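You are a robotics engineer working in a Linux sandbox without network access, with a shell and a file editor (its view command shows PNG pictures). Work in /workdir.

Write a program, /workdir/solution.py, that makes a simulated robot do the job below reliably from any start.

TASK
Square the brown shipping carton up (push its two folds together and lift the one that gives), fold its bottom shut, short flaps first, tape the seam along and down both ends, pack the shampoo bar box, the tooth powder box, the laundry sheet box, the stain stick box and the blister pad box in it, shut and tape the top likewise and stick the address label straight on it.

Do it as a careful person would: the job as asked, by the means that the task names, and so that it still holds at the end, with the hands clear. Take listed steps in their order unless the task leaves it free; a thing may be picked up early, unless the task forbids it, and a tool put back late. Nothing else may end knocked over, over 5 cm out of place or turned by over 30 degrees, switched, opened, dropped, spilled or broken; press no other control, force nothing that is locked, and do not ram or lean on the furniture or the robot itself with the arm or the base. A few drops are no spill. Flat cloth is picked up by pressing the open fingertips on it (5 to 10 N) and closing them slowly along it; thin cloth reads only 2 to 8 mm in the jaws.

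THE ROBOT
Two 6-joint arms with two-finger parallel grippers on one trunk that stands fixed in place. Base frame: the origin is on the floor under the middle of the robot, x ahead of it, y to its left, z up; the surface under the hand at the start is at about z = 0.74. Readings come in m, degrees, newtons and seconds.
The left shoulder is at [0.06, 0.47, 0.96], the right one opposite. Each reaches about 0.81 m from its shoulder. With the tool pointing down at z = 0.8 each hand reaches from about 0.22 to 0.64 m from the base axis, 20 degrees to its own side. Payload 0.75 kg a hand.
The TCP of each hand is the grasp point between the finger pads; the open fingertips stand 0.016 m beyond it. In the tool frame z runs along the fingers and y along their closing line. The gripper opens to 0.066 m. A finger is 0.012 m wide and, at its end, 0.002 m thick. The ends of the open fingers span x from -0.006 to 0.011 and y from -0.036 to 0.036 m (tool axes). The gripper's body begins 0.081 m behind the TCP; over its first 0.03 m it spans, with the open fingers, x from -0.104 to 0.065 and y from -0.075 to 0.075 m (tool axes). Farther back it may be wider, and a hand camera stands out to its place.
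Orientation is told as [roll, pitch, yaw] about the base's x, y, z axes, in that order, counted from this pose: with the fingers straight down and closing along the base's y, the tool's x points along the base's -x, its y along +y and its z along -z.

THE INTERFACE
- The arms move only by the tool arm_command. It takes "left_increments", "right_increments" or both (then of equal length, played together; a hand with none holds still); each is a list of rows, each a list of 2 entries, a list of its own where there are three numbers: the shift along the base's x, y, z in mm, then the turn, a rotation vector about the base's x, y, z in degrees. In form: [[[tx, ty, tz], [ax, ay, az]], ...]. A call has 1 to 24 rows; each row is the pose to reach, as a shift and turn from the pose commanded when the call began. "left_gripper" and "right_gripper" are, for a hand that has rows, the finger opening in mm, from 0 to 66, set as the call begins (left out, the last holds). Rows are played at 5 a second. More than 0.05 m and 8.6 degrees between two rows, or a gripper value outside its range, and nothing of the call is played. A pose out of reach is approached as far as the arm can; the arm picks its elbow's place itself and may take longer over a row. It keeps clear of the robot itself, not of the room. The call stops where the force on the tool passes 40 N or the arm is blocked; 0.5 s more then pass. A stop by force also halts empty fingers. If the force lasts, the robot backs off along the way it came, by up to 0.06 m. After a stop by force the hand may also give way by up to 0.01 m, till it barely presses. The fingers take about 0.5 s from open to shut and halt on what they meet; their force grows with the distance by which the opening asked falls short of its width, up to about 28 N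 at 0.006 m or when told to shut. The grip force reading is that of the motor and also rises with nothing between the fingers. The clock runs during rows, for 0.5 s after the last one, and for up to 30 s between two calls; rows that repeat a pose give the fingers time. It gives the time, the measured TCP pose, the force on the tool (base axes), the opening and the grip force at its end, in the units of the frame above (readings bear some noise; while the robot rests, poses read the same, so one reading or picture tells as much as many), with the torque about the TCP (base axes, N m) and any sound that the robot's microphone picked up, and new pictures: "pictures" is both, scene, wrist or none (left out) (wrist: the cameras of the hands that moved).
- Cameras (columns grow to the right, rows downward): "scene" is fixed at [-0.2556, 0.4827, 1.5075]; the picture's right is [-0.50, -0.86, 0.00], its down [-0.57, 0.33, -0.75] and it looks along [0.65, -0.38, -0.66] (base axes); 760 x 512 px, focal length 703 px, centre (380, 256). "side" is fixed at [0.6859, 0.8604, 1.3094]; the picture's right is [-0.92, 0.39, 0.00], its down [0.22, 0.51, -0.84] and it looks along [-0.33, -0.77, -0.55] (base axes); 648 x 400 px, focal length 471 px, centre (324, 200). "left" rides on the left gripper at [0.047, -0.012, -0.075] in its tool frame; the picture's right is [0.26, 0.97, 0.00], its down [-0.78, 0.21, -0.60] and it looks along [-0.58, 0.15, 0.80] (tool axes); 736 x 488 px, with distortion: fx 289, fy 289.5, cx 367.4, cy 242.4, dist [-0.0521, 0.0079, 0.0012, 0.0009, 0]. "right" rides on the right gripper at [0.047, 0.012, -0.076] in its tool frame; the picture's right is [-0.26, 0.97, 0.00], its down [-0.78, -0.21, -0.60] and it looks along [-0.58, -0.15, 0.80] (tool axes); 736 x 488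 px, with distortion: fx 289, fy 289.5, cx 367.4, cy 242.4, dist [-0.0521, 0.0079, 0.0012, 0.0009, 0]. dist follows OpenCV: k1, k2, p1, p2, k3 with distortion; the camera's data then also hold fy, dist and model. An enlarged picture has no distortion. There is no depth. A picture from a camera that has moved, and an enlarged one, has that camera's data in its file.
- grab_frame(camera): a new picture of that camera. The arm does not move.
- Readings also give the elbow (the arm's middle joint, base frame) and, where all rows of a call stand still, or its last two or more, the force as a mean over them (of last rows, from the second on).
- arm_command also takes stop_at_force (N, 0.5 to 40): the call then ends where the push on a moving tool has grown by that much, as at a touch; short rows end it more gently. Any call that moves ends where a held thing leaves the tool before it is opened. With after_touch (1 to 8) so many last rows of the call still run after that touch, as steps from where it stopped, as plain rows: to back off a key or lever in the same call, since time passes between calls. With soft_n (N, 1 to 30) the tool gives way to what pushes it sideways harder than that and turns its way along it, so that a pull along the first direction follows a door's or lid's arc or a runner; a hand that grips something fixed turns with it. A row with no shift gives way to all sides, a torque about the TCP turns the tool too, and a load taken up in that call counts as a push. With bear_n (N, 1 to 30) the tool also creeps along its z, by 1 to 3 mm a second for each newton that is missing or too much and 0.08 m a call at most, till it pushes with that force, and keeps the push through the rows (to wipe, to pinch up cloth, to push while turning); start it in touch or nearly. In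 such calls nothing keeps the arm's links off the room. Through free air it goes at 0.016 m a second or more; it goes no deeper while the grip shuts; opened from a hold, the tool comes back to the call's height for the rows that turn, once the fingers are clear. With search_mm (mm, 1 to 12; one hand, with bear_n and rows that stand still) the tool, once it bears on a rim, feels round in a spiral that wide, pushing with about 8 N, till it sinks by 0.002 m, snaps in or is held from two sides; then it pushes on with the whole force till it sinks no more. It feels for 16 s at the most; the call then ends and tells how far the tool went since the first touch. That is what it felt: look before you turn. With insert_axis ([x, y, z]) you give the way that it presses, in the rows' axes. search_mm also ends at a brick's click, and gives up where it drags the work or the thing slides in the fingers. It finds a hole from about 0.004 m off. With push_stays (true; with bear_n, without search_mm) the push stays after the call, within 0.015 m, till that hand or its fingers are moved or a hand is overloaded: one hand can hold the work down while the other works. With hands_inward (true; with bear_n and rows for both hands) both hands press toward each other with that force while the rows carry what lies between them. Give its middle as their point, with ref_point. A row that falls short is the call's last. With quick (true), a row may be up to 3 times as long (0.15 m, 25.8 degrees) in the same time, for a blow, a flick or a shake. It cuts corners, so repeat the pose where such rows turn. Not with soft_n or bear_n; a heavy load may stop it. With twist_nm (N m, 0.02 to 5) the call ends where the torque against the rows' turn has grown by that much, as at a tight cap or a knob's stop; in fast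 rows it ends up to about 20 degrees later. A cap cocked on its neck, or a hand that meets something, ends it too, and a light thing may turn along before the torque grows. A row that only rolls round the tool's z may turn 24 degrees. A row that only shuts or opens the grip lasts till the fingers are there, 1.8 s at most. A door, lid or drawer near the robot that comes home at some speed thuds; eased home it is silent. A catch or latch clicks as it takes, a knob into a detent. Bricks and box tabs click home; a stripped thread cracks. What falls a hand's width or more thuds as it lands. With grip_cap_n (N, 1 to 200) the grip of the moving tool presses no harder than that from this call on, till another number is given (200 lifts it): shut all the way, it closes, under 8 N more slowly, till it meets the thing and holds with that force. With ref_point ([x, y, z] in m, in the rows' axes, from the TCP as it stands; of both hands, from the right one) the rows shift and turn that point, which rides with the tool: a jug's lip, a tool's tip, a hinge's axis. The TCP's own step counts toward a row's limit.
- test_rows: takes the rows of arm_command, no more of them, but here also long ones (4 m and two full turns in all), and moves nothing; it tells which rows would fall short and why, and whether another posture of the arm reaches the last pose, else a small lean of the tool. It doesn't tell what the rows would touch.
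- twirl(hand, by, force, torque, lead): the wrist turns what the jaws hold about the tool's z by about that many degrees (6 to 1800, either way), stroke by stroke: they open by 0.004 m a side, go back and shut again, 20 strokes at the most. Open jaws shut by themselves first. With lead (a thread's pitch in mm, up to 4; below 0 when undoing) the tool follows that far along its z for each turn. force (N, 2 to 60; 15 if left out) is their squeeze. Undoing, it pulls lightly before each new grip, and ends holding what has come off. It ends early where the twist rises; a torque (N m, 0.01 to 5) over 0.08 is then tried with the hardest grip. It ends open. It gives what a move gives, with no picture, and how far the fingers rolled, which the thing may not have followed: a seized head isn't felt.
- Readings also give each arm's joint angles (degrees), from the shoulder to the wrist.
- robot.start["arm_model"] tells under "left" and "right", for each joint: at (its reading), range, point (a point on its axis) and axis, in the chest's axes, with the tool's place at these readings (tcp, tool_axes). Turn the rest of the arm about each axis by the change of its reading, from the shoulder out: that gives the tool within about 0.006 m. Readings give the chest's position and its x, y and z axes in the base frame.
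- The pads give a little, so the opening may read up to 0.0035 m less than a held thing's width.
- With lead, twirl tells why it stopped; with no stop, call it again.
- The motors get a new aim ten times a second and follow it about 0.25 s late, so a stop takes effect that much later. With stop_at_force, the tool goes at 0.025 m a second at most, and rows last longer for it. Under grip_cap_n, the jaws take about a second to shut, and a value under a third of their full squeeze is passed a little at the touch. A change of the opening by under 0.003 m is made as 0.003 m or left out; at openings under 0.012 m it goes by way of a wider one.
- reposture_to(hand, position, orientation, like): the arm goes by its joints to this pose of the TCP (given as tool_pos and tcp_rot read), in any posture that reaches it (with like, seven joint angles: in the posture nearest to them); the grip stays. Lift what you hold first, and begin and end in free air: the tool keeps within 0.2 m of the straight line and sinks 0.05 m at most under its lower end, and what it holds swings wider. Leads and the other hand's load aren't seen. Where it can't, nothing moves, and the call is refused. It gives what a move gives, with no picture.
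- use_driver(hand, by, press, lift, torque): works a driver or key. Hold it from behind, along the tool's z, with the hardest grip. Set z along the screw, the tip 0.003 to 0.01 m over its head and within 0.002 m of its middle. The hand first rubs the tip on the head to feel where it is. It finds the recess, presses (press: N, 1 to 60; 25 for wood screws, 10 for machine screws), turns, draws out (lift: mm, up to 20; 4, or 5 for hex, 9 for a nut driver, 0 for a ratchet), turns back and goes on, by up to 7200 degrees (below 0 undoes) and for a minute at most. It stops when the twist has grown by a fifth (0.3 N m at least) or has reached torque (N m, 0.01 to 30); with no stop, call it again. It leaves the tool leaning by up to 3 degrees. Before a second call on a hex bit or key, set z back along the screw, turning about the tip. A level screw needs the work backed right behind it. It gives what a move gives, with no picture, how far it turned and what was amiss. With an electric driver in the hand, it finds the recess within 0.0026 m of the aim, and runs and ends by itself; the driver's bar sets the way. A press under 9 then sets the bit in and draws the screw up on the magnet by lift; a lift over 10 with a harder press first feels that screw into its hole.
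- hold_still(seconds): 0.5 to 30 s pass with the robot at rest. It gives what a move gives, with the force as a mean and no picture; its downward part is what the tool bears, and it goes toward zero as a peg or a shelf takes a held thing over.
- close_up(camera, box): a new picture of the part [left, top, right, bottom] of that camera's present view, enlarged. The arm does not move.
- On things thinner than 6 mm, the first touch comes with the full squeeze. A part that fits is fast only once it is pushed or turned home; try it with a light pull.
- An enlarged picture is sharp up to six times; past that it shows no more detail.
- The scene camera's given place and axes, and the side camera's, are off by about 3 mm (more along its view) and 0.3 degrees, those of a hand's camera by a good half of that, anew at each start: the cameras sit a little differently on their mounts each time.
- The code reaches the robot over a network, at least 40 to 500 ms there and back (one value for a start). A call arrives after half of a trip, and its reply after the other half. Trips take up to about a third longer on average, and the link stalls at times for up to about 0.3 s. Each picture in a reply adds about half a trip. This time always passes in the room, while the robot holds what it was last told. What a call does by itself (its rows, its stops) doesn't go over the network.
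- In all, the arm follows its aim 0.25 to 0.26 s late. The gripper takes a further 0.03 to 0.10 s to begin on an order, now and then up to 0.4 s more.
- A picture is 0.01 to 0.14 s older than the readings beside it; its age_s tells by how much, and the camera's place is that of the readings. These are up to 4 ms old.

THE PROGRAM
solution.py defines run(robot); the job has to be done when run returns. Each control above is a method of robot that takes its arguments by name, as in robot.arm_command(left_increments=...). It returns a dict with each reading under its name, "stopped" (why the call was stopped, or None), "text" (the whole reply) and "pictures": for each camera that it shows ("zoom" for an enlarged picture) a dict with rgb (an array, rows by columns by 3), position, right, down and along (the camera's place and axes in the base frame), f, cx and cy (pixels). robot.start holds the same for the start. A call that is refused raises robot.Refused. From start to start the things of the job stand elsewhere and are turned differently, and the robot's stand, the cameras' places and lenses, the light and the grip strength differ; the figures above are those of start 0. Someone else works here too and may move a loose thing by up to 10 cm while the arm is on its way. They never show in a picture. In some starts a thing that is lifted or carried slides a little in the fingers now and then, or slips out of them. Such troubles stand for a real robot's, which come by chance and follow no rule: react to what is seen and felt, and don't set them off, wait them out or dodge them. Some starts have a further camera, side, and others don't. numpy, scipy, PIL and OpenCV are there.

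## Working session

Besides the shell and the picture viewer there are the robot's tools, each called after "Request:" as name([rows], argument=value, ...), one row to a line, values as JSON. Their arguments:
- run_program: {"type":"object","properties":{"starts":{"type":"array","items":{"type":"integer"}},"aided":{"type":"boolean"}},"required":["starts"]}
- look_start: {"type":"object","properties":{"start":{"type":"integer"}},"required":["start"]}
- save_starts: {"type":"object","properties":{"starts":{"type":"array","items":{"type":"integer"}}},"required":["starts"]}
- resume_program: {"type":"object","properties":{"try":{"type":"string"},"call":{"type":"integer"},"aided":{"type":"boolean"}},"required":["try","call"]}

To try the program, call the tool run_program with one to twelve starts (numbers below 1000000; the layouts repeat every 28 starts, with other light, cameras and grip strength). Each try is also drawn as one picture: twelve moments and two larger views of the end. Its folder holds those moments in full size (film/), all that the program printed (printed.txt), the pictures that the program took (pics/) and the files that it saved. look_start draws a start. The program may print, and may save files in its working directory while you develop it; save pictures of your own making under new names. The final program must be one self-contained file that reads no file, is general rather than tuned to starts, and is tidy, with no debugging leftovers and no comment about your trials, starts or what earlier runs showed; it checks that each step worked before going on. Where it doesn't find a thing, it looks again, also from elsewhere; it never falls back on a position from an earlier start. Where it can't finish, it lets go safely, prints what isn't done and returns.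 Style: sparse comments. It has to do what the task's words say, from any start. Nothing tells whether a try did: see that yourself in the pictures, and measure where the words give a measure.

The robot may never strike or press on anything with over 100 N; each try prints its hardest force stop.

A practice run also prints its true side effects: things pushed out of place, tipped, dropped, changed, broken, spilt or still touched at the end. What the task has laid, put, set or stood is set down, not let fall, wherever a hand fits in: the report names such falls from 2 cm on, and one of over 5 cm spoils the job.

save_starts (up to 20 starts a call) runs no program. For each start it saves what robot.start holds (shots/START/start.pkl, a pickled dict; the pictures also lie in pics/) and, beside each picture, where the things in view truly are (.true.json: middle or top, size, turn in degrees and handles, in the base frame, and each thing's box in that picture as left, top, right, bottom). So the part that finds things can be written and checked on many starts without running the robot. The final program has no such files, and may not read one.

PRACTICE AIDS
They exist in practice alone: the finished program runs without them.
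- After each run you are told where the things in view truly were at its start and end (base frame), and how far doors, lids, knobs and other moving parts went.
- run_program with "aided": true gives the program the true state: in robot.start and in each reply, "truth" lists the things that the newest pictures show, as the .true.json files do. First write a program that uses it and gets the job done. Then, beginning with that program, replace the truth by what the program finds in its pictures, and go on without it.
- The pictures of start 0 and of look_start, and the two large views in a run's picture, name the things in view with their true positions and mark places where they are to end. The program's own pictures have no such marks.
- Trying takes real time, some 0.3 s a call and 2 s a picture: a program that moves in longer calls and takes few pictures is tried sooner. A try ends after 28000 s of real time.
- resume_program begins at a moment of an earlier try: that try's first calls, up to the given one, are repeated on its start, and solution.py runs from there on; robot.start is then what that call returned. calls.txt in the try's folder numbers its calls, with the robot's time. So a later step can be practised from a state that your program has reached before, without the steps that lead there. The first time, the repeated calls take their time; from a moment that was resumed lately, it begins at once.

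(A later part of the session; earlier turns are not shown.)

```bash
cd /workdir; ls; wc -l src/*.py; cat build.sh; diff -rq src old/src_081; cat exp/fold.py
```

```text
__pycache__
build.sh
exp
old
pics
runs
shots
solution.py
src
start0
tools
view
   126 src/a_base.py
   191 src/b_arm.py
    93 src/c_cam.py
   122 src/d_robot.py
   145 src/e_fit.py
   190 src/f_things.py
    75 src/f_things2.py
    74 src/g_calib.py
   148 src/h_watch.py
   181 src/i_boxes.py
   208 src/j_square.py
    85 src/k_fold.py
   242 src/l_tape.py
    71 src/m_turn.py
   163 src/n_pack.py
   104 src/o_job.py
  2218 total
#!/bin/bash
# usage: build.sh exp/file.py  (dev build)
cd /workdir; for f in src/*.py exp/dev.py "$@"; do cat $f; echo; echo; done > solution.py; python3 -m py_compile solution.py
HELP = False
def fold_steps(s):
    def f():
        tube = s.carton
        for off in OFFS:
            tube = s.carton.but(upper=OPEN)
            squarer = lambda angle: tube.but(corner=np.interp(angle, [15, 60], [tube.corner, 88]))
            def at(angle, out=0.0, up=0.0):
                c = squarer(angle)
                return [tip_at(c.flap(k, angle) @ vec(-off, CARD + out, 0.062) + up * Z, hand(heading(-c.hinge(k).R[:, 1]), 62, 90), y=-0.016) for k in (LEFT, RIGHT)]
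            log('NOTE off', off, [r0(tube.pose.inv() @ (tube.hinge(k) @ vec(-off, 0, 0)), 1000) for k in (LEFT, RIGHT)], r0(tube.pose.inv() @ tube.hinge(BACK).p, 1000))
            s.touch_with((0.0025, 0, 0.016))
            s.swing(*at(0, out=0.016, up=0.06), grip=each(32))
            s.move(*at(0, out=0.016), speed=0.08)
            s.both([at(angle) for angle in (0, 15, 30)], speed=0.04)
            s.both([at(angle) for angle in (45, 60)], speed=0.04)
            s.both([at(angle) for angle in (80, 100, 112)], speed=0.06, rest=3)
            s.both([at(90), at(60), at(60, up=0.09)], speed=0.1)
            s.see_carton(tube.but(corner=88, upper=SHORT_IN), flaps=(4, 12, 4, 12))
    return [("x", None)] * s.k0 + [("fold", f)]
Job.steps = fold_steps
OFFS = [0.025]
```

```bash
cd /workdir; cat src/k_fold.py
```

```text
def on_short_flaps(carton, angle, out=0.0, up=0.0):
    """Each hand's lower pad against a short flap."""
    return [tip_at(carton.flap(k, angle) @ vec(0, CARD + out, 0.062) + up * Z,
                   hand(heading(-carton.hinge(k).R[:, 1]), 62, 90), y=-0.016) for k in (LEFT, RIGHT)]


def across_corners(carton, roll, jaws, up=(0, 0), along=0.085):
    """Each hand's jaws round one end of a long flap, the lower finger lying on the short flap."""
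    return [carton.hinge(k) @ tip_at(vec(-along, -0.05, h - 0.004), hand(0, 30, roll + flip), y=side * jaws / 2)
            for k, flip, side, h in zip((BACK, FRONT), (180, 0), (1, -1), np.zeros(2) + up)]


def on_long_flaps(carton, angle, out=0.0, up=0.0):
    return [tip_at(carton.flap(k, angle) @ vec(-0.012, CARD + out + 0.005 * sincos(angle)[1], 0.066) + up * Z,
                   hand(carton.yaw + turn, 47, 180)) for k, turn in ((BACK, -8), (FRONT, 168))]


def astride_seam(carton, along, up=0.0):
    return tip_at(carton.pose @ vec(along, 0, TOP + up), hand(carton.yaw, 47, 180), -0.0025)


class Folding(Squaring):
    def fold_short(self):
        tube = self.carton
        squarer = lambda angle: tube.but(corner=np.interp(angle, [15, 60], [tube.corner, 88]))
        at = lambda angle, **where: on_short_flaps(squarer(angle), angle, **where)
        self.touch_with((0.0025, 0, 0.016))
        self.swing(*at(0, out=0.016, up=0.06), grip=each(32))
        self.move(*at(0, out=0.016), speed=0.08)
        self.both([at(angle) for angle in (0, 15, 30, 45, 60)], speed=0.04)
        self.both([at(angle) for angle in (80, 100, 112)], speed=0.06, rest=3)
        self.both([at(90), at(60), at(60, up=0.09)], speed=0.1)
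        self.see_carton(tube.but(corner=88, upper=SHORT_IN), flaps=(4, 12, 4, 12))
        if self.carton.upper[[LEFT, RIGHT]].min() < 30:
            raise Trouble("a short flap stands up")

    def break_long(self):
        """Hold the short flaps down and bend the long flaps in over their edges."""
        carton = self.carton
        at = partial(across_corners, carton)
        self.touch_with((0.0025, 0.033, 0.016), (0.0025, -0.033, 0.016))
        self.swing(*at(10, 0.066, 0.1), grip=each(66))
        self.settle(self.left, self.right, within=0.002)
        self.both([at(10, 0.066, 0.04), at(10, 0.066, 0.01)], speed=0.08)
        self.move(*at(22, 0.066, -0.004), push=each(-14 * Z), speed=0.03)
        up = vec(self.left.tip[2], self.right.tip[2]) - carton.pose.p[2] - HALF_SHORT
        for rolls in ((22, 35, 50), (60, 72), (84, 96)):
            self.both([at(roll, 0.066, up) for roll in rolls], turn=25)
        for jaws in (56, 46):
            self.both([at(96, jaws / 1000, up)], grip=each(jaws), rest=4)
        self.both([at(80, 0.066, up + 0.004)], grip=each(66), push=each(0))
        self.both([at(70, 0.066, up + 0.008, 0.1), at(70, 0.066, up + 0.02, 0.14), at(70, 0.066, 0.06, 0.175)], speed=0.08)
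        self.see_carton(carton.but(upper=LONG_IN), flaps=(15, 8, 15, 8))
        if self.carton.upper[[FRONT, BACK]].min() < 20:
            raise Trouble("a long flap is caught behind the short ones")

    def shut_long(self):
        """Push the long flaps down. The left hand stays on the seam."""
        carton = self.carton
        at = partial(on_long_flaps, carton)
        self.touch_with((0.0025, 0, 0.016))
        self.swing(*at(32, out=0.018, up=0.05), grip=each(0))
        self.move(*at(32, out=0.018), speed=0.1)
        self.both([at(angle) for angle in (32, 45, 60, 78, 93)], speed=0.05)
        self.left.point = vec(-0.0025, 0, 0.016)
        way = [astride_seam(carton, along, up) for along, up in ((-0.04, 0.006), (-0.08, 0.006), (-0.08, 0))]
        self.move(way, grip={"left": 50}, speed=0.05)
        self.move(push={"left": -20 * Z})
        self.move(right=self.right.goal.moved(0.08 * Z + 0.04 * carton.pose.R[:, 0]))
        if self.left.tip[2] > carton.pose.p[2] + TOP + 0.01:
            raise Trouble("the long flaps don't go down")
        self.carton = carton.but(corner=90, upper=SHUT)
        eye = carton.pose.p + (-0.06, -0.28, 0.21)
        self.swing(right=self.facing(self.right, eye, carton.pose.p), grip={"right": 66}, rest=1)
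        self.glance()

    def hold_seam(self):
        self.left.point = vec(-0.0025, 0, 0.016)
        self.swing(astride_seam(self.carton, -0.08, 0.05), grip={"left": 56})
        self.move(astride_seam(self.carton, -0.08), speed=0.06)
        self.move(push={"left": -20 * Z})

    def leave_seam(self):
        self.move(push={"left": 0})
        self.move(self.left.goal.moved(0.08 * Z))
```

```bash
cd /workdir; cat src/l_tape.py
```

```text
ROLLER = vec(0.1415, -0.0505, 0)
PINCH = vec(-0.072, -0.019, -0.002)
NOSE = vec(0.153, -0.05, -0.029)
TIPS = vec(0, 0, 0.014)
SEAM = np.arange(0.01, 0.12, 0.02)


def gun_at(roller, azimuth, pitch):
    """The gun upright, its roller at that place, drawn toward the azimuth with its handle raised by the pitch."""
    way = toward(azimuth)
    side = np.cross(Z, way)
    R = rot(side, 90 - pitch) @ np.column_stack([-Z, -way, side])
    return Pose(roller - R @ ROLLER, R)


def gun_grasp(dip, pinch=PINCH):
    R = aim(toward(0, dip), Y)
    return Pose(pinch - R @ TIPS, R)


# Lifted, the gun turns about the fingertips till it hangs nearly in line with the fingers.
HANGING = gun_grasp(6).inv()


def on_edge(gun):
    return abs(gun.R[2, 1]) > abs(gun.R[2, 2])


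def find_held_gun(view, tool):
    """The gun's pose in the hand, from where the hand's camera has the handle's rounded butt and the top of the roll."""
    ball = np.array([unit(d) for d in grid(*[(-1, 0, 1)] * 3)])
    handle = (Block((-0.0875, -0.0174, 0), (0.118, 0.011, 0.025)).corners()[:, None] + 0.005 * ball).reshape(-1, 3)
    roll = np.array([vec(0.0356, 0.012, z) + 0.0478 * toward(a) for a in range(30, 151, 15) for z in (-0.024, 0.024)])
    chart = lambda weights: cv2.resize(weights[view.colours], None, fx=1 / 3, fy=1 / 3, interpolation=cv2.INTER_AREA)
    red = chart(weigh((range(DARK), -1), ([RED], 1), ([PINK], 0.5), ([DARK], -0.1)))
    orange = chart(weigh((range(DARK), -1), ([ORANGE], 1), ([BROWN], 0.5), ([RED, PINK], 0)))
    red *= 30 / (np.sum(red > 0) + 100)
    held = lambda x: gun_grasp(x[0]).inv() @ Pose(x[1:4] / 1000).turned(Z, x[4], PINCH)

    def score(x):
        mask = np.zeros(red.shape, np.uint8)
        for k, points in ((1, roll), (2, handle)):
            px = (view.project(tool @ held(x) @ points) - 1) * 16 / 3
            cv2.fillConvexPoly(mask, cv2.convexHull(px.astype(np.int32)), k, shift=4)
        unlikely = 0.5 * np.sum(((x - (14, 0, 0, 0, 0.5)) / (20, 7, 1.5, 5, 1)) ** 2)
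        return red[mask == 2].sum() + orange[mask == 1].sum() / 50 - unlikely

    x = max(grid(range(-33, 40, 3), (-8, 0, 8), [0], (-6, 0, 6), [0.5]), key=score)
    ways = np.vstack([np.diag([1, 2, 1, 1, 0.7]), (1, 0, 0, 1.4, 0), (1, 0, 0, -1.4, 0)])
    for step in np.repeat((2, 1, 0.5), 5):
        x = max([x, *(x + step * ways), *(x - step * ways)], key=score)
    return held(x) if score(x) > 8 else None


def find_bare(view, carton):
    """Which of six stretches of the seam's right half, and the wall below, are no deeper in colour than bare card."""
    def depth(spot):
        spots = carton.pose @ spot @ grid((-0.001, 0, 0.001), (-0.038, -0.01, 0, 0.01, 0.038), [0]).reshape(3, 5, 3)
        red, _, blue = np.median(view.sample(view.logs, view.project(spots)), 0).T
        return np.median((red - blue)[1:4]) - (red - blue)[[0, 4]].max()

    wall = [depth(Pose((LONG / 2 + CARD, 0, TOP - h), rot(Y, 90))) for h in np.arange(0.012, 0.057, 0.002)]
    return np.array([depth(Pose((u, 0, TOP))) < 0.18 for u in SEAM] + [min(wall) < max(0.18, 0.5 * np.percentile(wall, 75))])


class Taping(Folding):
    def gun_room(self, gun, blocks=None):
        points = gun @ np.vstack([b.pose @ (grid(*[np.linspace(-0.5, 0.5, 5)] * 3) * b.size) for b in GUN_HULL])
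        return min(b.distance(points).min() for b in blocks or self.obstacles("gun"))

    def gun_lift(self, gun):
        """The hand's way from the handle up. The gun is drawn back, tips on its nose and turns in the jaws till it hangs."""
        arm, blocks, side, back = self.right, self.obstacles("gun"), np.sign(gun.R[2, 2]), -toward(gun.yaw)
        pinch, hang = self.grip.inv() @ TIPS, np.degrees(np.arctan2(-self.grip.R[0, 0], self.grip.R[2, 0]))
        nose, steep = Pose(NOSE * (1, 1, side)), rot(Z, gun.yaw) @ rot(Y, 72 - max(hang, 0)) @ rot(X, 90 - 90 * side)

        def tipped(s, drag):
            return (gun @ nose).blend(Pose(gun @ nose.p, steep), s).moved(min(2 * s, 1) * drag) @ nose.inv()

        def options():
            ways = back, unit((arm.chain.shoulder - gun.p) * (1, 1, 0))
            for drag in [far * way for far in np.arange(0, 0.21, 0.04) for way in ways]:
                room = min(0.025, *(self.gun_room(tipped(s, drag)) for s in (0.5, 0.75, 1)))
                room += min(0.015, *(self.gun_room(tipped(s, drag), [PLATFORM]) for s in (0.125, 0.25, 0.375)))
                for dip in vec(68, 76, 84, 92, 60, 52) + np.degrees(np.arcsin(gun.R[2, 0])):
                    path = [tipped(s, drag) @ gun_grasp(side * (dip + (hang - dip) * s), pinch) for s in np.linspace(0, 1, 9)]
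                    gaps, margins = np.transpose([arm.room(pose, 0.03, blocks) for pose in path[::2]])
                    # On a stretched arm the joints' friction reads as a great force.
                    yield min(*margins, 8) + min(margins[-1], 20) / 3 + 200 * (room + min(*gaps, 0.01)) - 8 * norm(drag), path

        path = max(options(), key=lambda option: option[0])[1]
        return path + [arm.drawn_in(path[-1].moved(0.08 * Z + 0.03 * back), 22)]

    def grip_handle(self, grasp, up):
        arm, edge = self.right, on_edge(self.gun)
        arm.point = vec(0, 0, 0)
        self.swing(right=grasp.moved(0.08 * up), grip={"right": 66 if edge else 60})
        self.move(right=grasp.moved(0.045 * up), rest=1)
        self.settle(arm)
        if share_of([self.picture("right")], GUN[0].at(self.gun), RED, PINK, ORANGE) < 0.4:
            raise Trouble("the tape gun has been moved")
        self.move(right=grasp, speed=0.05)
        self.move(grip={"right": 0}, rest=3)
        if abs(arm.width - (0.032 if edge else 0.021)) > 0.009:
            raise Trouble("the jaws missed the gun's handle")

    def topple_gun(self):
        """Take a gun that stands on edge by its handle and roll it over toward its side."""
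        arm, gun, blocks = self.right, self.gun, self.obstacles("gun")
        x, y, z = GUN[0].at(gun).pose @ vec(0.005, 0, 0.004)

        def options():
            for side, dip, roll, drag in grid((-1, 1), range(50, 131, 20), (0, 180), np.arange(-0.08, 0.09, 0.04)):
                way, shift = toward(heading(side * gun.R[:, 2])), drag * toward(gun.yaw)
                axis, foot = np.cross(Z, way), vec(x, y, TABLE) + 0.02 * way
                grasp = tip_at(vec(x, y, max(z - 0.02, TABLE + 0.016)), hand(heading(axis), dip, roll))
                path = [grasp] + [grasp.turned(axis, angle, foot).moved(shift) for angle in (0, 22, 45)]
                gaps, margins = np.transpose([arm.room(grasp, 0.066, blocks + [GUN_HULL[1].at(gun)]),
                                              *(arm.room(pose, 0.05, blocks) for pose in path[1:])])
                lying = gun.turned(axis, 90, foot).moved(shift)
                room = min(0.02, self.gun_room(lying, blocks + [PLATFORM]), (self.edge.inv() @ lying.p)[0] - 0.04)
                fuss = abs(dip - 90) / 20 + 20 * abs(drag) + 2 * side
                yield min(*margins, 8) + 200 * room + 400 * min(*gaps, 0.015) - fuss, path

        grasp, *roll = max(options(), key=lambda option: option[0])[1]
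        self.grip_handle(grasp, Z)
        self.move(right=roll, speed=0.06)
        self.move(grip={"right": 50}, rest=2)
        self.move(right=arm.goal.moved(0.02 * Z - 0.07 * arm.goal.R[:, 2]), speed=0.06)
        self.see_gun()
        if on_edge(self.gun):
            raise Trouble("the tape gun stands on edge")

    def take_gun(self):
        arm, self.grip = self.right, HANGING
        self.see_gun()
        if on_edge(self.gun):
            self.topple_gun()
        gun, side, (grasp, *lift, high) = self.gun, np.sign(self.gun.R[2, 2]), self.gun_lift(self.gun)
        self.grip_handle(grasp, side * gun.R[:, 2])
        if not self.gun_place or gun.gap(self.gun_place)[0] > 0.045 and not self.gun_fell:
            # It goes back where it lay, give or take a finger's width for room.
            places = [level(*(gun.p[:2] + d), GUN_LEVEL, gun.yaw) for d in grid(*[(0, -0.012, 0.012)] * 2)]
            self.gun_place = max(places, key=lambda place: min(self.gun_room(place), 0.025) - 0.1 * place.gap(gun)[0])
        arm.load, arm.point, arm.cargo = [(-1.8 * Z, vec(0, 0, 0))], self.grip @ ROLLER, "gun"
        self.move(right=lift, speed=0.08)
        arm.load = [(-3.4 * Z, self.grip @ vec(0.02, 0, 0))]
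        self.move(right=high, speed=0.1)
        if side < 0:
            self.swing(right=high.turned(high.R[:, 2], 180), turn=25)

    def see_grip(self):
        """Look how the gun sits in the jaws."""
        arm = self.right
        self.move(right=arm.goal, rest=1)
        if arm.width < 0.012:
            raise Trouble("the tape gun slipped out")
        self.grip = find_held_gun(self.picture("right"), arm.pose) or self.grip

    def carry_gun(self, pose):
        """Turn the gun about its middle on the way, so that it sweeps little room."""
        middle = Pose(self.grip.p)
        start, end = self.right.goal @ middle, pose @ middle
        self.move(right=[start.blend(end, s).moved(0.04 * np.sin(np.pi * s) * Z) @ middle.inv()
                         for s in np.linspace(0, 1, 13)[1:]])

    def put_gun(self):
        arm = self.right
        self.carry_gun(self.gun_lift(self.gun_place)[-1])
        self.see_grip()
        grasp, *lift, _ = self.gun_lift(self.gun_place)
        self.move(right=lift[-1].moved(0.015 * Z), speed=0.1)
        self.settle(arm, within=0.002)
        arm.load = [(-1.8 * Z, vec(0, 0, 0))]
        self.move(right=lift[-1].moved(-0.001 * Z), speed=0.03)
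        self.move(right=[pose.moved(-0.001 * Z) for pose in lift[::-1]], speed=0.08)
        arm.load = []
        self.move(right=grasp.moved(0.001 * Z), speed=0.04)
        self.move(grip={"right": 60}, rest=2)
        self.gun, self.gun_fell, arm.cargo = self.gun_place, False, None
        self.move(right=grasp.moved(0.08 * Z))

    def roller_at(self, along, across, up, pitch=30, nod=0):
        """The hand that has the roller at this place over the seam, once the gun has given way in the jaws by `nod`."""
        gun = gun_at(self.carton.pose @ vec(along, across, TOP + up), self.carton.yaw, pitch)
        return gun @ (self.grip @ Pose((0, 0, 0)).turned(Z, nod, PINCH)).inv()

    def tape_seam(self, bare):
        at = lambda along, across=0.0, up=0.011: self.roller_at(along, across, up, nod=4)
        self.move(right=[at(0.02, 0, 0.08), at(-0.01, 0, 0.04)])
        self.settle(self.right, within=0.002)
        self.move(right=at(-0.01), speed=0.04, push={"right": -5 * Z})
        for u, wanted in zip(SEAM, bare):
            heard = self.rips
            for pose in (at(u), at(u + 0.003, 0, 0.007), at(u - 0.005, 0.012, 0.007), at(u, -0.012, 0.005)):
                self.move(right=pose, speed=0.04)
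                if self.rips > heard or not wanted:
                    break
        self.move(right=at(0.112, 0, 0.04), push={"right": 0}, speed=0.06)

    def tape_wall(self, heights):
        """Roll along the wall from height to height. The flatter the gun, the less the push levers the jaws open."""
        arm, way, feeder, out = self.right, self.carton.pose.R[:, 0], [b.at(self.label) for b in FEEDER_HULL], 0.016

        def at(out, up):
            room = lambda along, pitch: arm.room(self.roller_at(along, 0, up, pitch), 0.02, feeder)[0]
            clear = lambda pitch: min(room(0.125, pitch), room(0.16, pitch)) > 0.01
            return self.roller_at(LONG / 2 + out, 0, up, next(filter(clear, range(-2, 24, 2)), 24))

        self.move(right=[self.roller_at(0.17, 0, 0.03, 20), at(0.04, heights[0]), at(0.028, heights[0])], speed=0.07)
        self.settle(arm, within=0.002)
        for h in (heights[0], *heights):
            self.move(right=at(out, h), push={"right": -7 * way}, speed=0.04)
            out = np.clip(out - arm.lag @ way, -0.004, 0.024)
        self.move(right=at(0.04, heights[-1]), push={"right": 0}, speed=0.05)
        self.move(right=self.roller_at(0.19, 0, 0.05), speed=0.08)

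    def see_tape(self):
        self.see_carton(flaps=(8, 2, 8, 2))
        return find_bare(self.picture("right"), self.carton) | (self.carton.upper.min() < 75)

    def tape_half(self):
        """Lay a strip from the middle of the seam to its right end and down the wall, or mend the one that is there."""
        if self.carton.upper.min() < 75:
            self.shut_long()
        bare = np.ones(7, bool) if self.left.push.any() else self.see_tape()
        if not bare.any():
            return
        if not self.left.push.any():
            self.hold_seam()
        self.take_gun()
        self.carry_gun(self.roller_at(0.08, 0, 0.09))
        self.see_grip()
        self.right.point = self.grip @ ROLLER
        if bare[:6].any():
            self.tape_seam(bare)
        if bare[6]:  # A gap on the wall is mended from below up over the edge, which leaves out no height.
            self.tape_wall(np.linspace(-0.014, -0.058, 5) if bare[:6].any() else np.linspace(-0.058, 0.02, 7))
        self.leave_seam()
        self.put_gun()
        if self.see_tape().any():
            raise Trouble("the tape has a gap")
```

```bash
cd /workdir; cat src/a_base.py src/b_arm.py src/d_robot.py
```

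```text
"""Erects a flat carton, tapes its bottom, packs five boxes, tapes its top and labels it."""
from contextlib import suppress
from functools import cached_property, partial
from itertools import cycle, islice

import cv2
import numpy as np
from scipy.spatial import cKDTree
from scipy.spatial.transform import Rotation

X, Y, Z = np.eye(3)
TOOL0 = np.diag([-1.0, 1.0, -1.0])
HANDS = ("left", "right")
TABLE = 0.74


def vec(*a):
    return np.array(a, float)


def unit(v):
    v = np.asarray(v, float)
    return v / (np.linalg.norm(v) + 1e-12)


def norm(v):
    return float(np.linalg.norm(v))


def grid(*axes):
    return np.stack(np.meshgrid(*axes, indexing="ij"), -1).reshape(-1, len(axes))


def sincos(degrees):
    return np.sin(np.radians(degrees)), np.cos(np.radians(degrees))


def rot(axis, degrees):
    return from_rotvec(unit(axis) * degrees)


def rotvec(R):
    return Rotation.from_matrix(R).as_rotvec(degrees=True)


def from_rotvec(v):
    return cv2.Rodrigues(np.radians(np.array(v, float)))[0]


def wrap(a, period=360.0):
    return (a + period / 2) % period - period / 2


def heading(v):
    return float(np.degrees(np.arctan2(v[1], v[0])))


def toward(azimuth, dip=0.0):
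    a, d = np.radians([azimuth, dip])
    return vec(np.cos(a) * np.cos(d), np.sin(a) * np.cos(d), -np.sin(d))


class Pose:
    def __init__(self, p, R=None):
        self.p = np.array(p, float)
        self.R = np.eye(3) if R is None else np.array(R, float)

    @property
    def yaw(self):
        return heading(self.R[:, 0])

    def __matmul__(self, o):
        if isinstance(o, Pose):
            return Pose(self.p + self.R @ o.p, self.R @ o.R)
        return np.asarray(o, float) @ self.R.T + self.p

    def inv(self):
        return Pose(-self.R.T @ self.p, self.R.T)

    def moved(self, d):
        return Pose(self.p + d, self.R)

    def turned(self, axis, degrees, about=None):
        R = rot(axis, degrees)
        c = self.p if about is None else np.asarray(about, float)
        return Pose(c + R @ (self.p - c), R @ self.R)

    def blend(self, o, s):
        return Pose(self.p + s * (o.p - self.p), from_rotvec(s * rotvec(o.R @ self.R.T)) @ self.R)

    def gap(self, o):
        return norm(o.p - self.p), norm(rotvec(o.R @ self.R.T))


def level(x, y, z, yaw):
    return Pose((x, y, z), rot(Z, yaw))


def aim(fingers, closing):
    """Tool axes with z along `fingers` and y as near to `closing` as can be."""
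    z = unit(fingers)
    y = unit(np.asarray(closing, float) - z * np.dot(closing, z))
    return np.column_stack([np.cross(y, z), y, z])


def from_rpy(rpy):
    return Rotation.from_euler("xyz", rpy, degrees=True).as_matrix() @ TOOL0


class Block:
    """A cuboid."""

    CORNERS = grid(*[(-0.5, 0.5)] * 3)

    def __init__(self, pose, size):
        self.pose, self.size = pose if isinstance(pose, Pose) else Pose(pose), np.array(size, float)

    def at(self, frame):
        return Block(frame @ self.pose, self.size)

    def distance(self, points):
        d = np.abs((points - self.pose.p) @ self.pose.R) - self.size / 2
        return np.linalg.norm(np.maximum(d, 0), axis=-1) + np.minimum(d.max(-1), 0)

    def corners(self):
        return self.pose @ (self.CORNERS * self.size)
class Chain:
    """One arm's kinematics, taken from the robot's own description."""

    def __init__(self, model, chest):
        keep = [0, 1, 3, 4, 5, 6]
        self.at = np.array(model["at"])[keep]
        self.range = np.array(model["range"])[keep]
        self.point = np.array(model["point"])[keep] + chest
        self.axis = np.array([unit(a) for a in np.array(model["axis"])[keep]])
        self.tool = Pose(np.array(model["tcp"]) + chest, Rotation.from_matrix(np.array(model["tool_axes"]).T).as_matrix())
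        self.shoulder, elbow, wrist = self.point[1], self.point[2], self.point[4]
        self.upper, self.fore, self.hand = norm(elbow - self.shoulder), norm(wrist - elbow), norm(self.tool.p - wrist)
        self.side = self.axis[0][2]
        self.crank = np.degrees(np.arccos((elbow - self.shoulder)[2] / self.upper))
        self.crank *= np.sign(np.dot(elbow - self.shoulder, toward(self.side * self.at[0])))
        self.crank -= self.at[1]

    def solve(self, pose, near=None):
        """Joint angles for a tool pose and their margin to the limits (degrees; below 0: out of reach)."""
        w = pose.p - self.hand * pose.R[:, 2] - self.shoulder
        azimuth, d = heading(w), norm(w)
        c = (d * d - self.upper ** 2 - self.fore ** 2) / (2 * self.upper * self.fore)
        bend = np.degrees(np.arccos(np.clip(c, -1, 0.99)))
        lean = np.degrees(np.arctan2(np.hypot(w[0], w[1]), w[2]))
        lean -= np.degrees(np.arctan2(self.fore * np.sin(np.radians(bend)), self.upper + self.fore * np.cos(np.radians(bend))))
        local = (rot(Z, azimuth) @ rot(Y, lean + bend)).T @ pose.R
        b = np.degrees(np.arccos(np.clip(local[2, 2], -1, 1)))
        a = heading(local[:, 2])
        if near is not None and b < 1.5:
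            a, b = self.side * near[3], b * np.cos(np.radians(a - self.side * near[3]))
        best = None
        for roll, pitch in ((a, b), (wrap(a + 180), -b)):
            spin = heading(((rot(Z, roll) @ rot(Y, pitch)).T @ local)[:, 0])
            q = vec(self.side * azimuth, lean - self.crank, bend + self.crank, self.side * roll, pitch, self.side * spin)
            if near is not None:
                q[[3, 5]] = near[[3, 5]] + wrap(q[[3, 5]] - near[[3, 5]])
            cost = -pitch if near is None else np.abs(q - near)[3:].sum()
            if best is None or cost < best[0]:
                best = cost, q
        q = best[1]
        margin = min((q - self.range[:, 0]).min(), (self.range[:, 1] - q).min(), (self.upper + self.fore - d) * 400)
        return q, margin

    def links(self, q):
        """A point and the axis of each joint, and the tool pose."""
        p, R, points, axes = vec(0, 0, 0), np.eye(3), [], []
        for k in range(6):
            points.append(p + R @ self.point[k])
            axes.append(R @ self.axis[k])
            R = R @ rot(self.axis[k], q[k] - self.at[k])
            p = points[k] - R @ self.point[k]
        return np.array(points), np.array(axes), Pose(p, R) @ self.tool

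    def forward(self, q):
        return self.links(q)[2]

    def torques(self, q, loads=()):
        """Joint torques of the arm's own weight and of loads (force, place in the tool frame)."""
        points, axes, tool = self.links(q)
        forces = [(1, -7.8 * Z, (points[1] + points[2]) / 2), (2, -8.8 * Z, (points[2] + points[4]) / 2),
                  (5, -7.8 * Z, tool @ vec(0, 0, -0.1))]
        forces += [(5, f, tool @ p) for f, p in loads]
        return sum((np.cross(p - points, f) * axes).sum(1) * (np.arange(6) <= last) for last, f, p in forces)


BODY = np.vstack([grid((-0.018, 0.018), np.linspace(-0.076, 0.076, 5), (-0.075, -0.1)),
                  grid([-0.104], (-0.022, 0.022), [-0.095]), grid([-0.113], (-0.022, 0.022), [-0.118]),
                  grid([-0.075], (-0.022, 0.022), (-0.09, -0.138)), grid([0.064], (-0.022, 0.022), (-0.072, -0.095)),
                  grid((-0.035, 0.035), (-0.035, 0.035), (-0.15, -0.21))])
PLATFORM = Block((-0.2, 0, 0.44), (0.76, 1.6, 0.8))


def fingers(jaws):
    shape = ((0.006, 0.002, 0.016), (0.011, 0.012, -0.01), (0.02, 0.022, -0.035))
    return np.array([(0.002 + sx * x, sy * (jaws / 2 + y), z) for sy in (-1, 1) for sx in (-1, 1) for x, y, z in shape])


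def hand(azimuth, dip, roll=0.0):
    """Tool axes for fingers pointing that way. Roll 0: jaws level, the hand's high side up; 180: down."""
    z = toward(azimuth, dip)
    return rot(z, roll) @ aim(z, toward(azimuth + 90))


def tip_at(p, R, x=0.0025, y=0.0):
    return Pose(p - R @ vec(x, y, 0.016), R)


class Arm:
    """Turns true tool poses into commands that make up for sag, joint friction and encoder offsets."""

    FRICTION = vec(0.15, 0.22, 0.33, 0.22, 0.18, 0.14)
    LOADED_FRICTION = vec(0, 0.08, 0.02, 0, 0, 0)
    SAG = vec(0.85, 0.15, 0.14, 0.62, 0.35, 1.0)
    FLEX = vec(0, 0.03, 0.1, 0.5, 0.1, 0)

    def __init__(self, name, start):
        self.name = name
        self.chain = Chain(start["arm_model"][name], np.array(start["chest position"], float))
        self.foot = Block(self.chain.shoulder - 0.07 * Z, (0.2, 0.16, 0.12))
        self.offset, self.drift, self.bias, self.way = np.zeros((4, 6))
        self.push, self.point = vec(0, 0, 0), vec(0, 0, 0.016)
        self.empty()
        self.read(start)
        self.resume()

    def read(self, reply):
        self.told = Pose(reply[self.name + "_tool_pos"], from_rpy(reply[self.name + "_tcp_rot"]))
        self.q = self.chain.solve(self.told, np.delete(reply[self.name + "_joint angles"], 2))[0]
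        self.width = reply[self.name + "_gripper_width"]

    def empty(self):
        self.cargo, self.load, self.held = None, [], []

    def strain(self, q):
        return self.chain.torques(q, self.load + [(-self.push, self.point)])

    def true_joints(self, q):
        return q + self.offset + self.FLEX * self.strain(q)

    @property
    def pose(self):
        return self.chain.forward(self.true_joints(self.q))

    def let_be(self):
        """Take the place where the tool stands as its goal."""
        self.goal, self.aim = self.pose, self.q.copy()

    def resume(self):
        """Start anew from the command that holds the arm where it is."""
        self.let_be()
        self.sent, self.unsure = self.chain.forward(self.q - self.SAG * self.strain(self.q) - self.drift), True

    def make_sure(self):
        """That command is known only to within the joints' friction. The first free move shows the rest."""
        if self.unsure:
            meant = self.chain.forward(self.aim)
            self.sent, self.unsure = Pose(self.sent.p + self.told.p - meant.p, self.told.R @ meant.R.T @ self.sent.R), False

    def command(self, pose):
        q = self.chain.solve(pose, self.aim + self.offset)[0] - self.offset
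        weight = self.strain(q)
        q -= self.FLEX * weight
        step = q - self.aim
        self.way = np.clip(self.way + step / 0.04, -1, 1)
        self.bias *= np.exp(-np.abs(step).max() / 40)
        self.goal, self.aim = pose, q
        band = self.FRICTION + self.LOADED_FRICTION * np.abs(weight)
        low, high = self.chain.range.T
        return self.chain.forward(np.clip(q - self.SAG * weight + band * self.way - self.drift - self.bias, low + 1, high - 1))

    def learn(self):
        """Put what the free arm is off by down to the model."""
        off = np.clip(self.q - self.aim, -1, 1)
        self.drift, self.bias = np.clip(self.drift + 0.35 * off, -1, 1), np.clip(self.bias + 0.65 * off, -1, 1)
        self.aim = self.q.copy()

    def ease(self, poses):
        """The least margin of these poses to the joints' limits and to a straight wrist (degrees)."""
        return min(min(margin, q[4] - 6) for q, margin in map(self.chain.solve, poses))

    def drawn_in(self, pose, margin=4):
        """The pose, brought toward the shoulder as far as it takes to reach it."""
        way = unit((self.chain.shoulder - pose.p) * (1, 1, 0))
        return next((p for p in (pose.moved(d * way) for d in np.arange(0, 0.2, 0.01))
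                     if self.chain.solve(p)[1] > margin), pose)

    def in_sight(self):
        """The corners of each finger and of what they hold, as the hand's camera has them before it."""
        shape = ((0.009, 0.006, 0.019), (0.014, 0.016, -0.01), (0.03, 0.029, -0.048))
        finger = np.array([(0.002 + sx * x, self.width / 2 + dy, z) for sx in (-1, 1) for x, y, z in shape
                           for dy in (-0.003, y)])
        return [finger, finger * (1, -1, 1), *[Block(b.pose, b.size + 0.01).corners() for b in self.held]]

    def room(self, pose, jaws, blocks):
        """How far the hand, its load and the forearm stay from the blocks (m), and the joints from their limits (degrees)."""
        q, margin = self.chain.solve(pose)
        if margin < 0:
            return 0, margin
        joints = self.chain.links(q)[0]
        points = np.vstack([np.linspace(joints[4], joints[2], 6),
                            pose @ np.vstack([BODY, fingers(jaws), *[b.corners() for b in self.held]])])
        gaps = np.min([b.distance(points) for b in [*blocks, PLATFORM, self.foot]], 0)
        return min(gaps[:6].min() - 0.04, gaps[6:].min(), points[6:6 + len(BODY), 2].min() - TABLE), min(margin, q[4] - 6)

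    @property
    def tip(self):
        return self.pose @ self.point

    @property
    def lag(self):
        return self.goal.p - self.pose.p
class Trouble(Exception):
    """A step did not work."""


def each(value):
    return dict.fromkeys(HANDS, value)


class Machine:
    """Moves both arms."""

    def __init__(self, robot):
        self.robot = robot
        self.arms = {name: Arm(name, robot.start) for name in HANDS}
        self.left, self.right = self.arms.values()
        self.stopped, self.rips = None, 0

    def obstacles(self):
        return []

    def touch_with(self, left, right=None):
        self.left.point, self.right.point = vec(*left), vec(*(right or left))

    def move(self, left=None, right=None, speed=0.15, turn=37.0, grip=None, push=None, rest=0, may_stop=False, **options):
        """Take the hands along their poses, leg by leg in step (m/s, degrees/s). By hand: grip in mm, push in N at the end."""
        grip = dict(grip or {})
        push = {name: (self.arms[name].push, np.zeros(3) + force) for name, force in (push or {}).items()}
        paths = {name: [] for name in [*grip, *push]}
        paths.update({name: [p] if isinstance(p, Pose) else list(p) for name, p in zip(HANDS, (left, right)) if p is not None})
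        legs = max(1, *map(len, paths.values()))
        for name, path in paths.items():
            path.insert(0, self.arms[name].goal)
            path += [path[-1]] * (legs + 1 - len(path))
        gaps = np.array([[path[k].gap(path[k + 1]) for k in range(legs)] for path in paths.values()])
        marks = np.r_[0, np.cumsum((gaps / (0.2 * vec(speed, turn))).max((0, 2)) + 1e-6)]
        marks *= max([1] + [norm(b - a) / 3 / marks[-1] for a, b in push.values()])
        tail = min(0.25 * marks[-1], 0.3) if marks[-1] > 0.5 else 0
        times = np.linspace(0, marks[-1] - tail, int(np.ceil(marks[-1] - tail - 1e-3)) + 1)[1:].tolist()
        times += [marks[-1]] * (rest + (tail > 0 or not times))
        arms = [self.arms[name] for name in paths]
        rows = [[arm.sent for arm in arms]]
        for time in times:
            s = np.interp(time, marks, np.arange(legs + 1))
            k = min(int(s), legs - 1)
            for name, (old, new) in push.items():
                self.arms[name].push = old + (new - old) * time / marks[-1]
            last, row = rows[-1], [arm.command(paths[arm.name][k].blend(paths[arm.name][k + 1], s - k)) for arm in arms]
            parts = int(max((a.gap(b) / vec(0.048, 8.4)).max() for a, b in zip(last, row))) + 1
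            rows += [[a.blend(b, (n + 1) / parts) for a, b in zip(last, row)] for n in range(parts)]
        for first in range(1, len(rows), 24):
            call = dict(options)
            for arm, poses in zip(arms, zip(*rows[first:first + 24])):
                call[arm.name + "_increments"] = [[(1000 * (p.p - arm.sent.p)).tolist(), rotvec(p.R @ arm.sent.R.T).tolist()]
                                                  for p in poses]
                arm.sent = poses[-1]
                if arm.name in grip:
                    call[arm.name + "_gripper"] = float(grip.pop(arm.name))
            reply = self.robot.arm_command(**call)
            self.stopped = reply.get("stopped") or ("out of reach" if "out of reach" in reply["text"] else None)
            self.rips += "rip" in str(reply.get("heard"))
            for arm in self.arms.values():
                arm.read(reply)
                if self.stopped:
                    arm.push = vec(0, 0, 0)
                    arm.resume()
            if self.stopped and may_stop:
                return False
            if self.stopped:
                raise Trouble(f"the arms were stopped: {self.stopped}")
        return True

    def both(self, pairs, **options):
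        """Move both hands at the card. It may slip off a finger on the way."""
        for _ in range(2):
            if self.move(*zip(*pairs), may_stop=True, **options):
                return
            if "left the tool" not in self.stopped:
                raise Trouble(f"the arms were stopped: {self.stopped}")
            pairs = pairs[-1:]
        self.move(*zip(*pairs), **options)

    def settle(self, *arms, within=0.0008, tries=1):
        """Bring free hands exactly to their goals."""
        for _ in range(tries):
            off = [arm for arm in arms if norm(arm.lag) > within]
            for arm in off:
                if norm(arm.lag) > 0.018:
                    raise Trouble(f"something is in the {arm.name} hand's way")
                arm.learn()
            if off:
                self.move(**{arm.name: arm.goal for arm in off})

    def feel(self, *arms, first=0.006, reach=0.02, step=0.003):
        """Step the hands down until each is held up."""
        free = {arm: (arm.goal, arm.tip[2]) for arm in arms}
        for far in np.arange(first, reach + step / 2, step):
            self.move(**{arm.name: pose.moved(-far * Z) for arm, (pose, _) in free.items()}, speed=0.025)
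            free = {arm: start for arm, start in free.items() if far - (start[1] - arm.tip[2]) < 0.0025}
            if not free:
                return True
        return False

    def route(self, arm, goal):
        """The way by the joints to a pose or to joint angles, arched over what is in the way."""
        here = arm.chain.solve(arm.goal, arm.aim + arm.offset)[0]
        there = arm.chain.solve(goal)[0] if isinstance(goal, Pose) else goal
        steps, blocks, arches = np.linspace(0, 1, 25), self.obstacles(), []
        path = [arm.chain.forward(here + s * (there - here)) for s in steps]
        path = [p.moved(max(0, min(path[0].p[2], path[-1].p[2]) - p.p[2]) * Z) for p in path]
        need = min(0.025, *(arm.room(p, arm.width, blocks)[0] - 0.002 for p in (path[0], path[-1])))
        for height in np.arange(0, 0.2, 0.04):
            arch = [p.moved(height * min(1, 5 * s, 5 - 5 * s) * Z) for p, s in zip(path, steps)]
            arches.append((min(arm.room(p, arm.width, blocks)[0] for p in arch[1:-1]) - 0.02 * height, arch))
            if arches[-1][0] + 0.02 * height >= need:
                break
        return max(arches, key=lambda a: a[0])[1][1:]

    def swing(self, left=None, right=None, **options):
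        paths = {name: self.route(self.arms[name], goal) for name, goal in zip(HANDS, (left, right)) if goal is not None}
        self.move(**paths, **{"speed": 0.2, **options})
        for name in paths:
            self.arms[name].make_sure()
```

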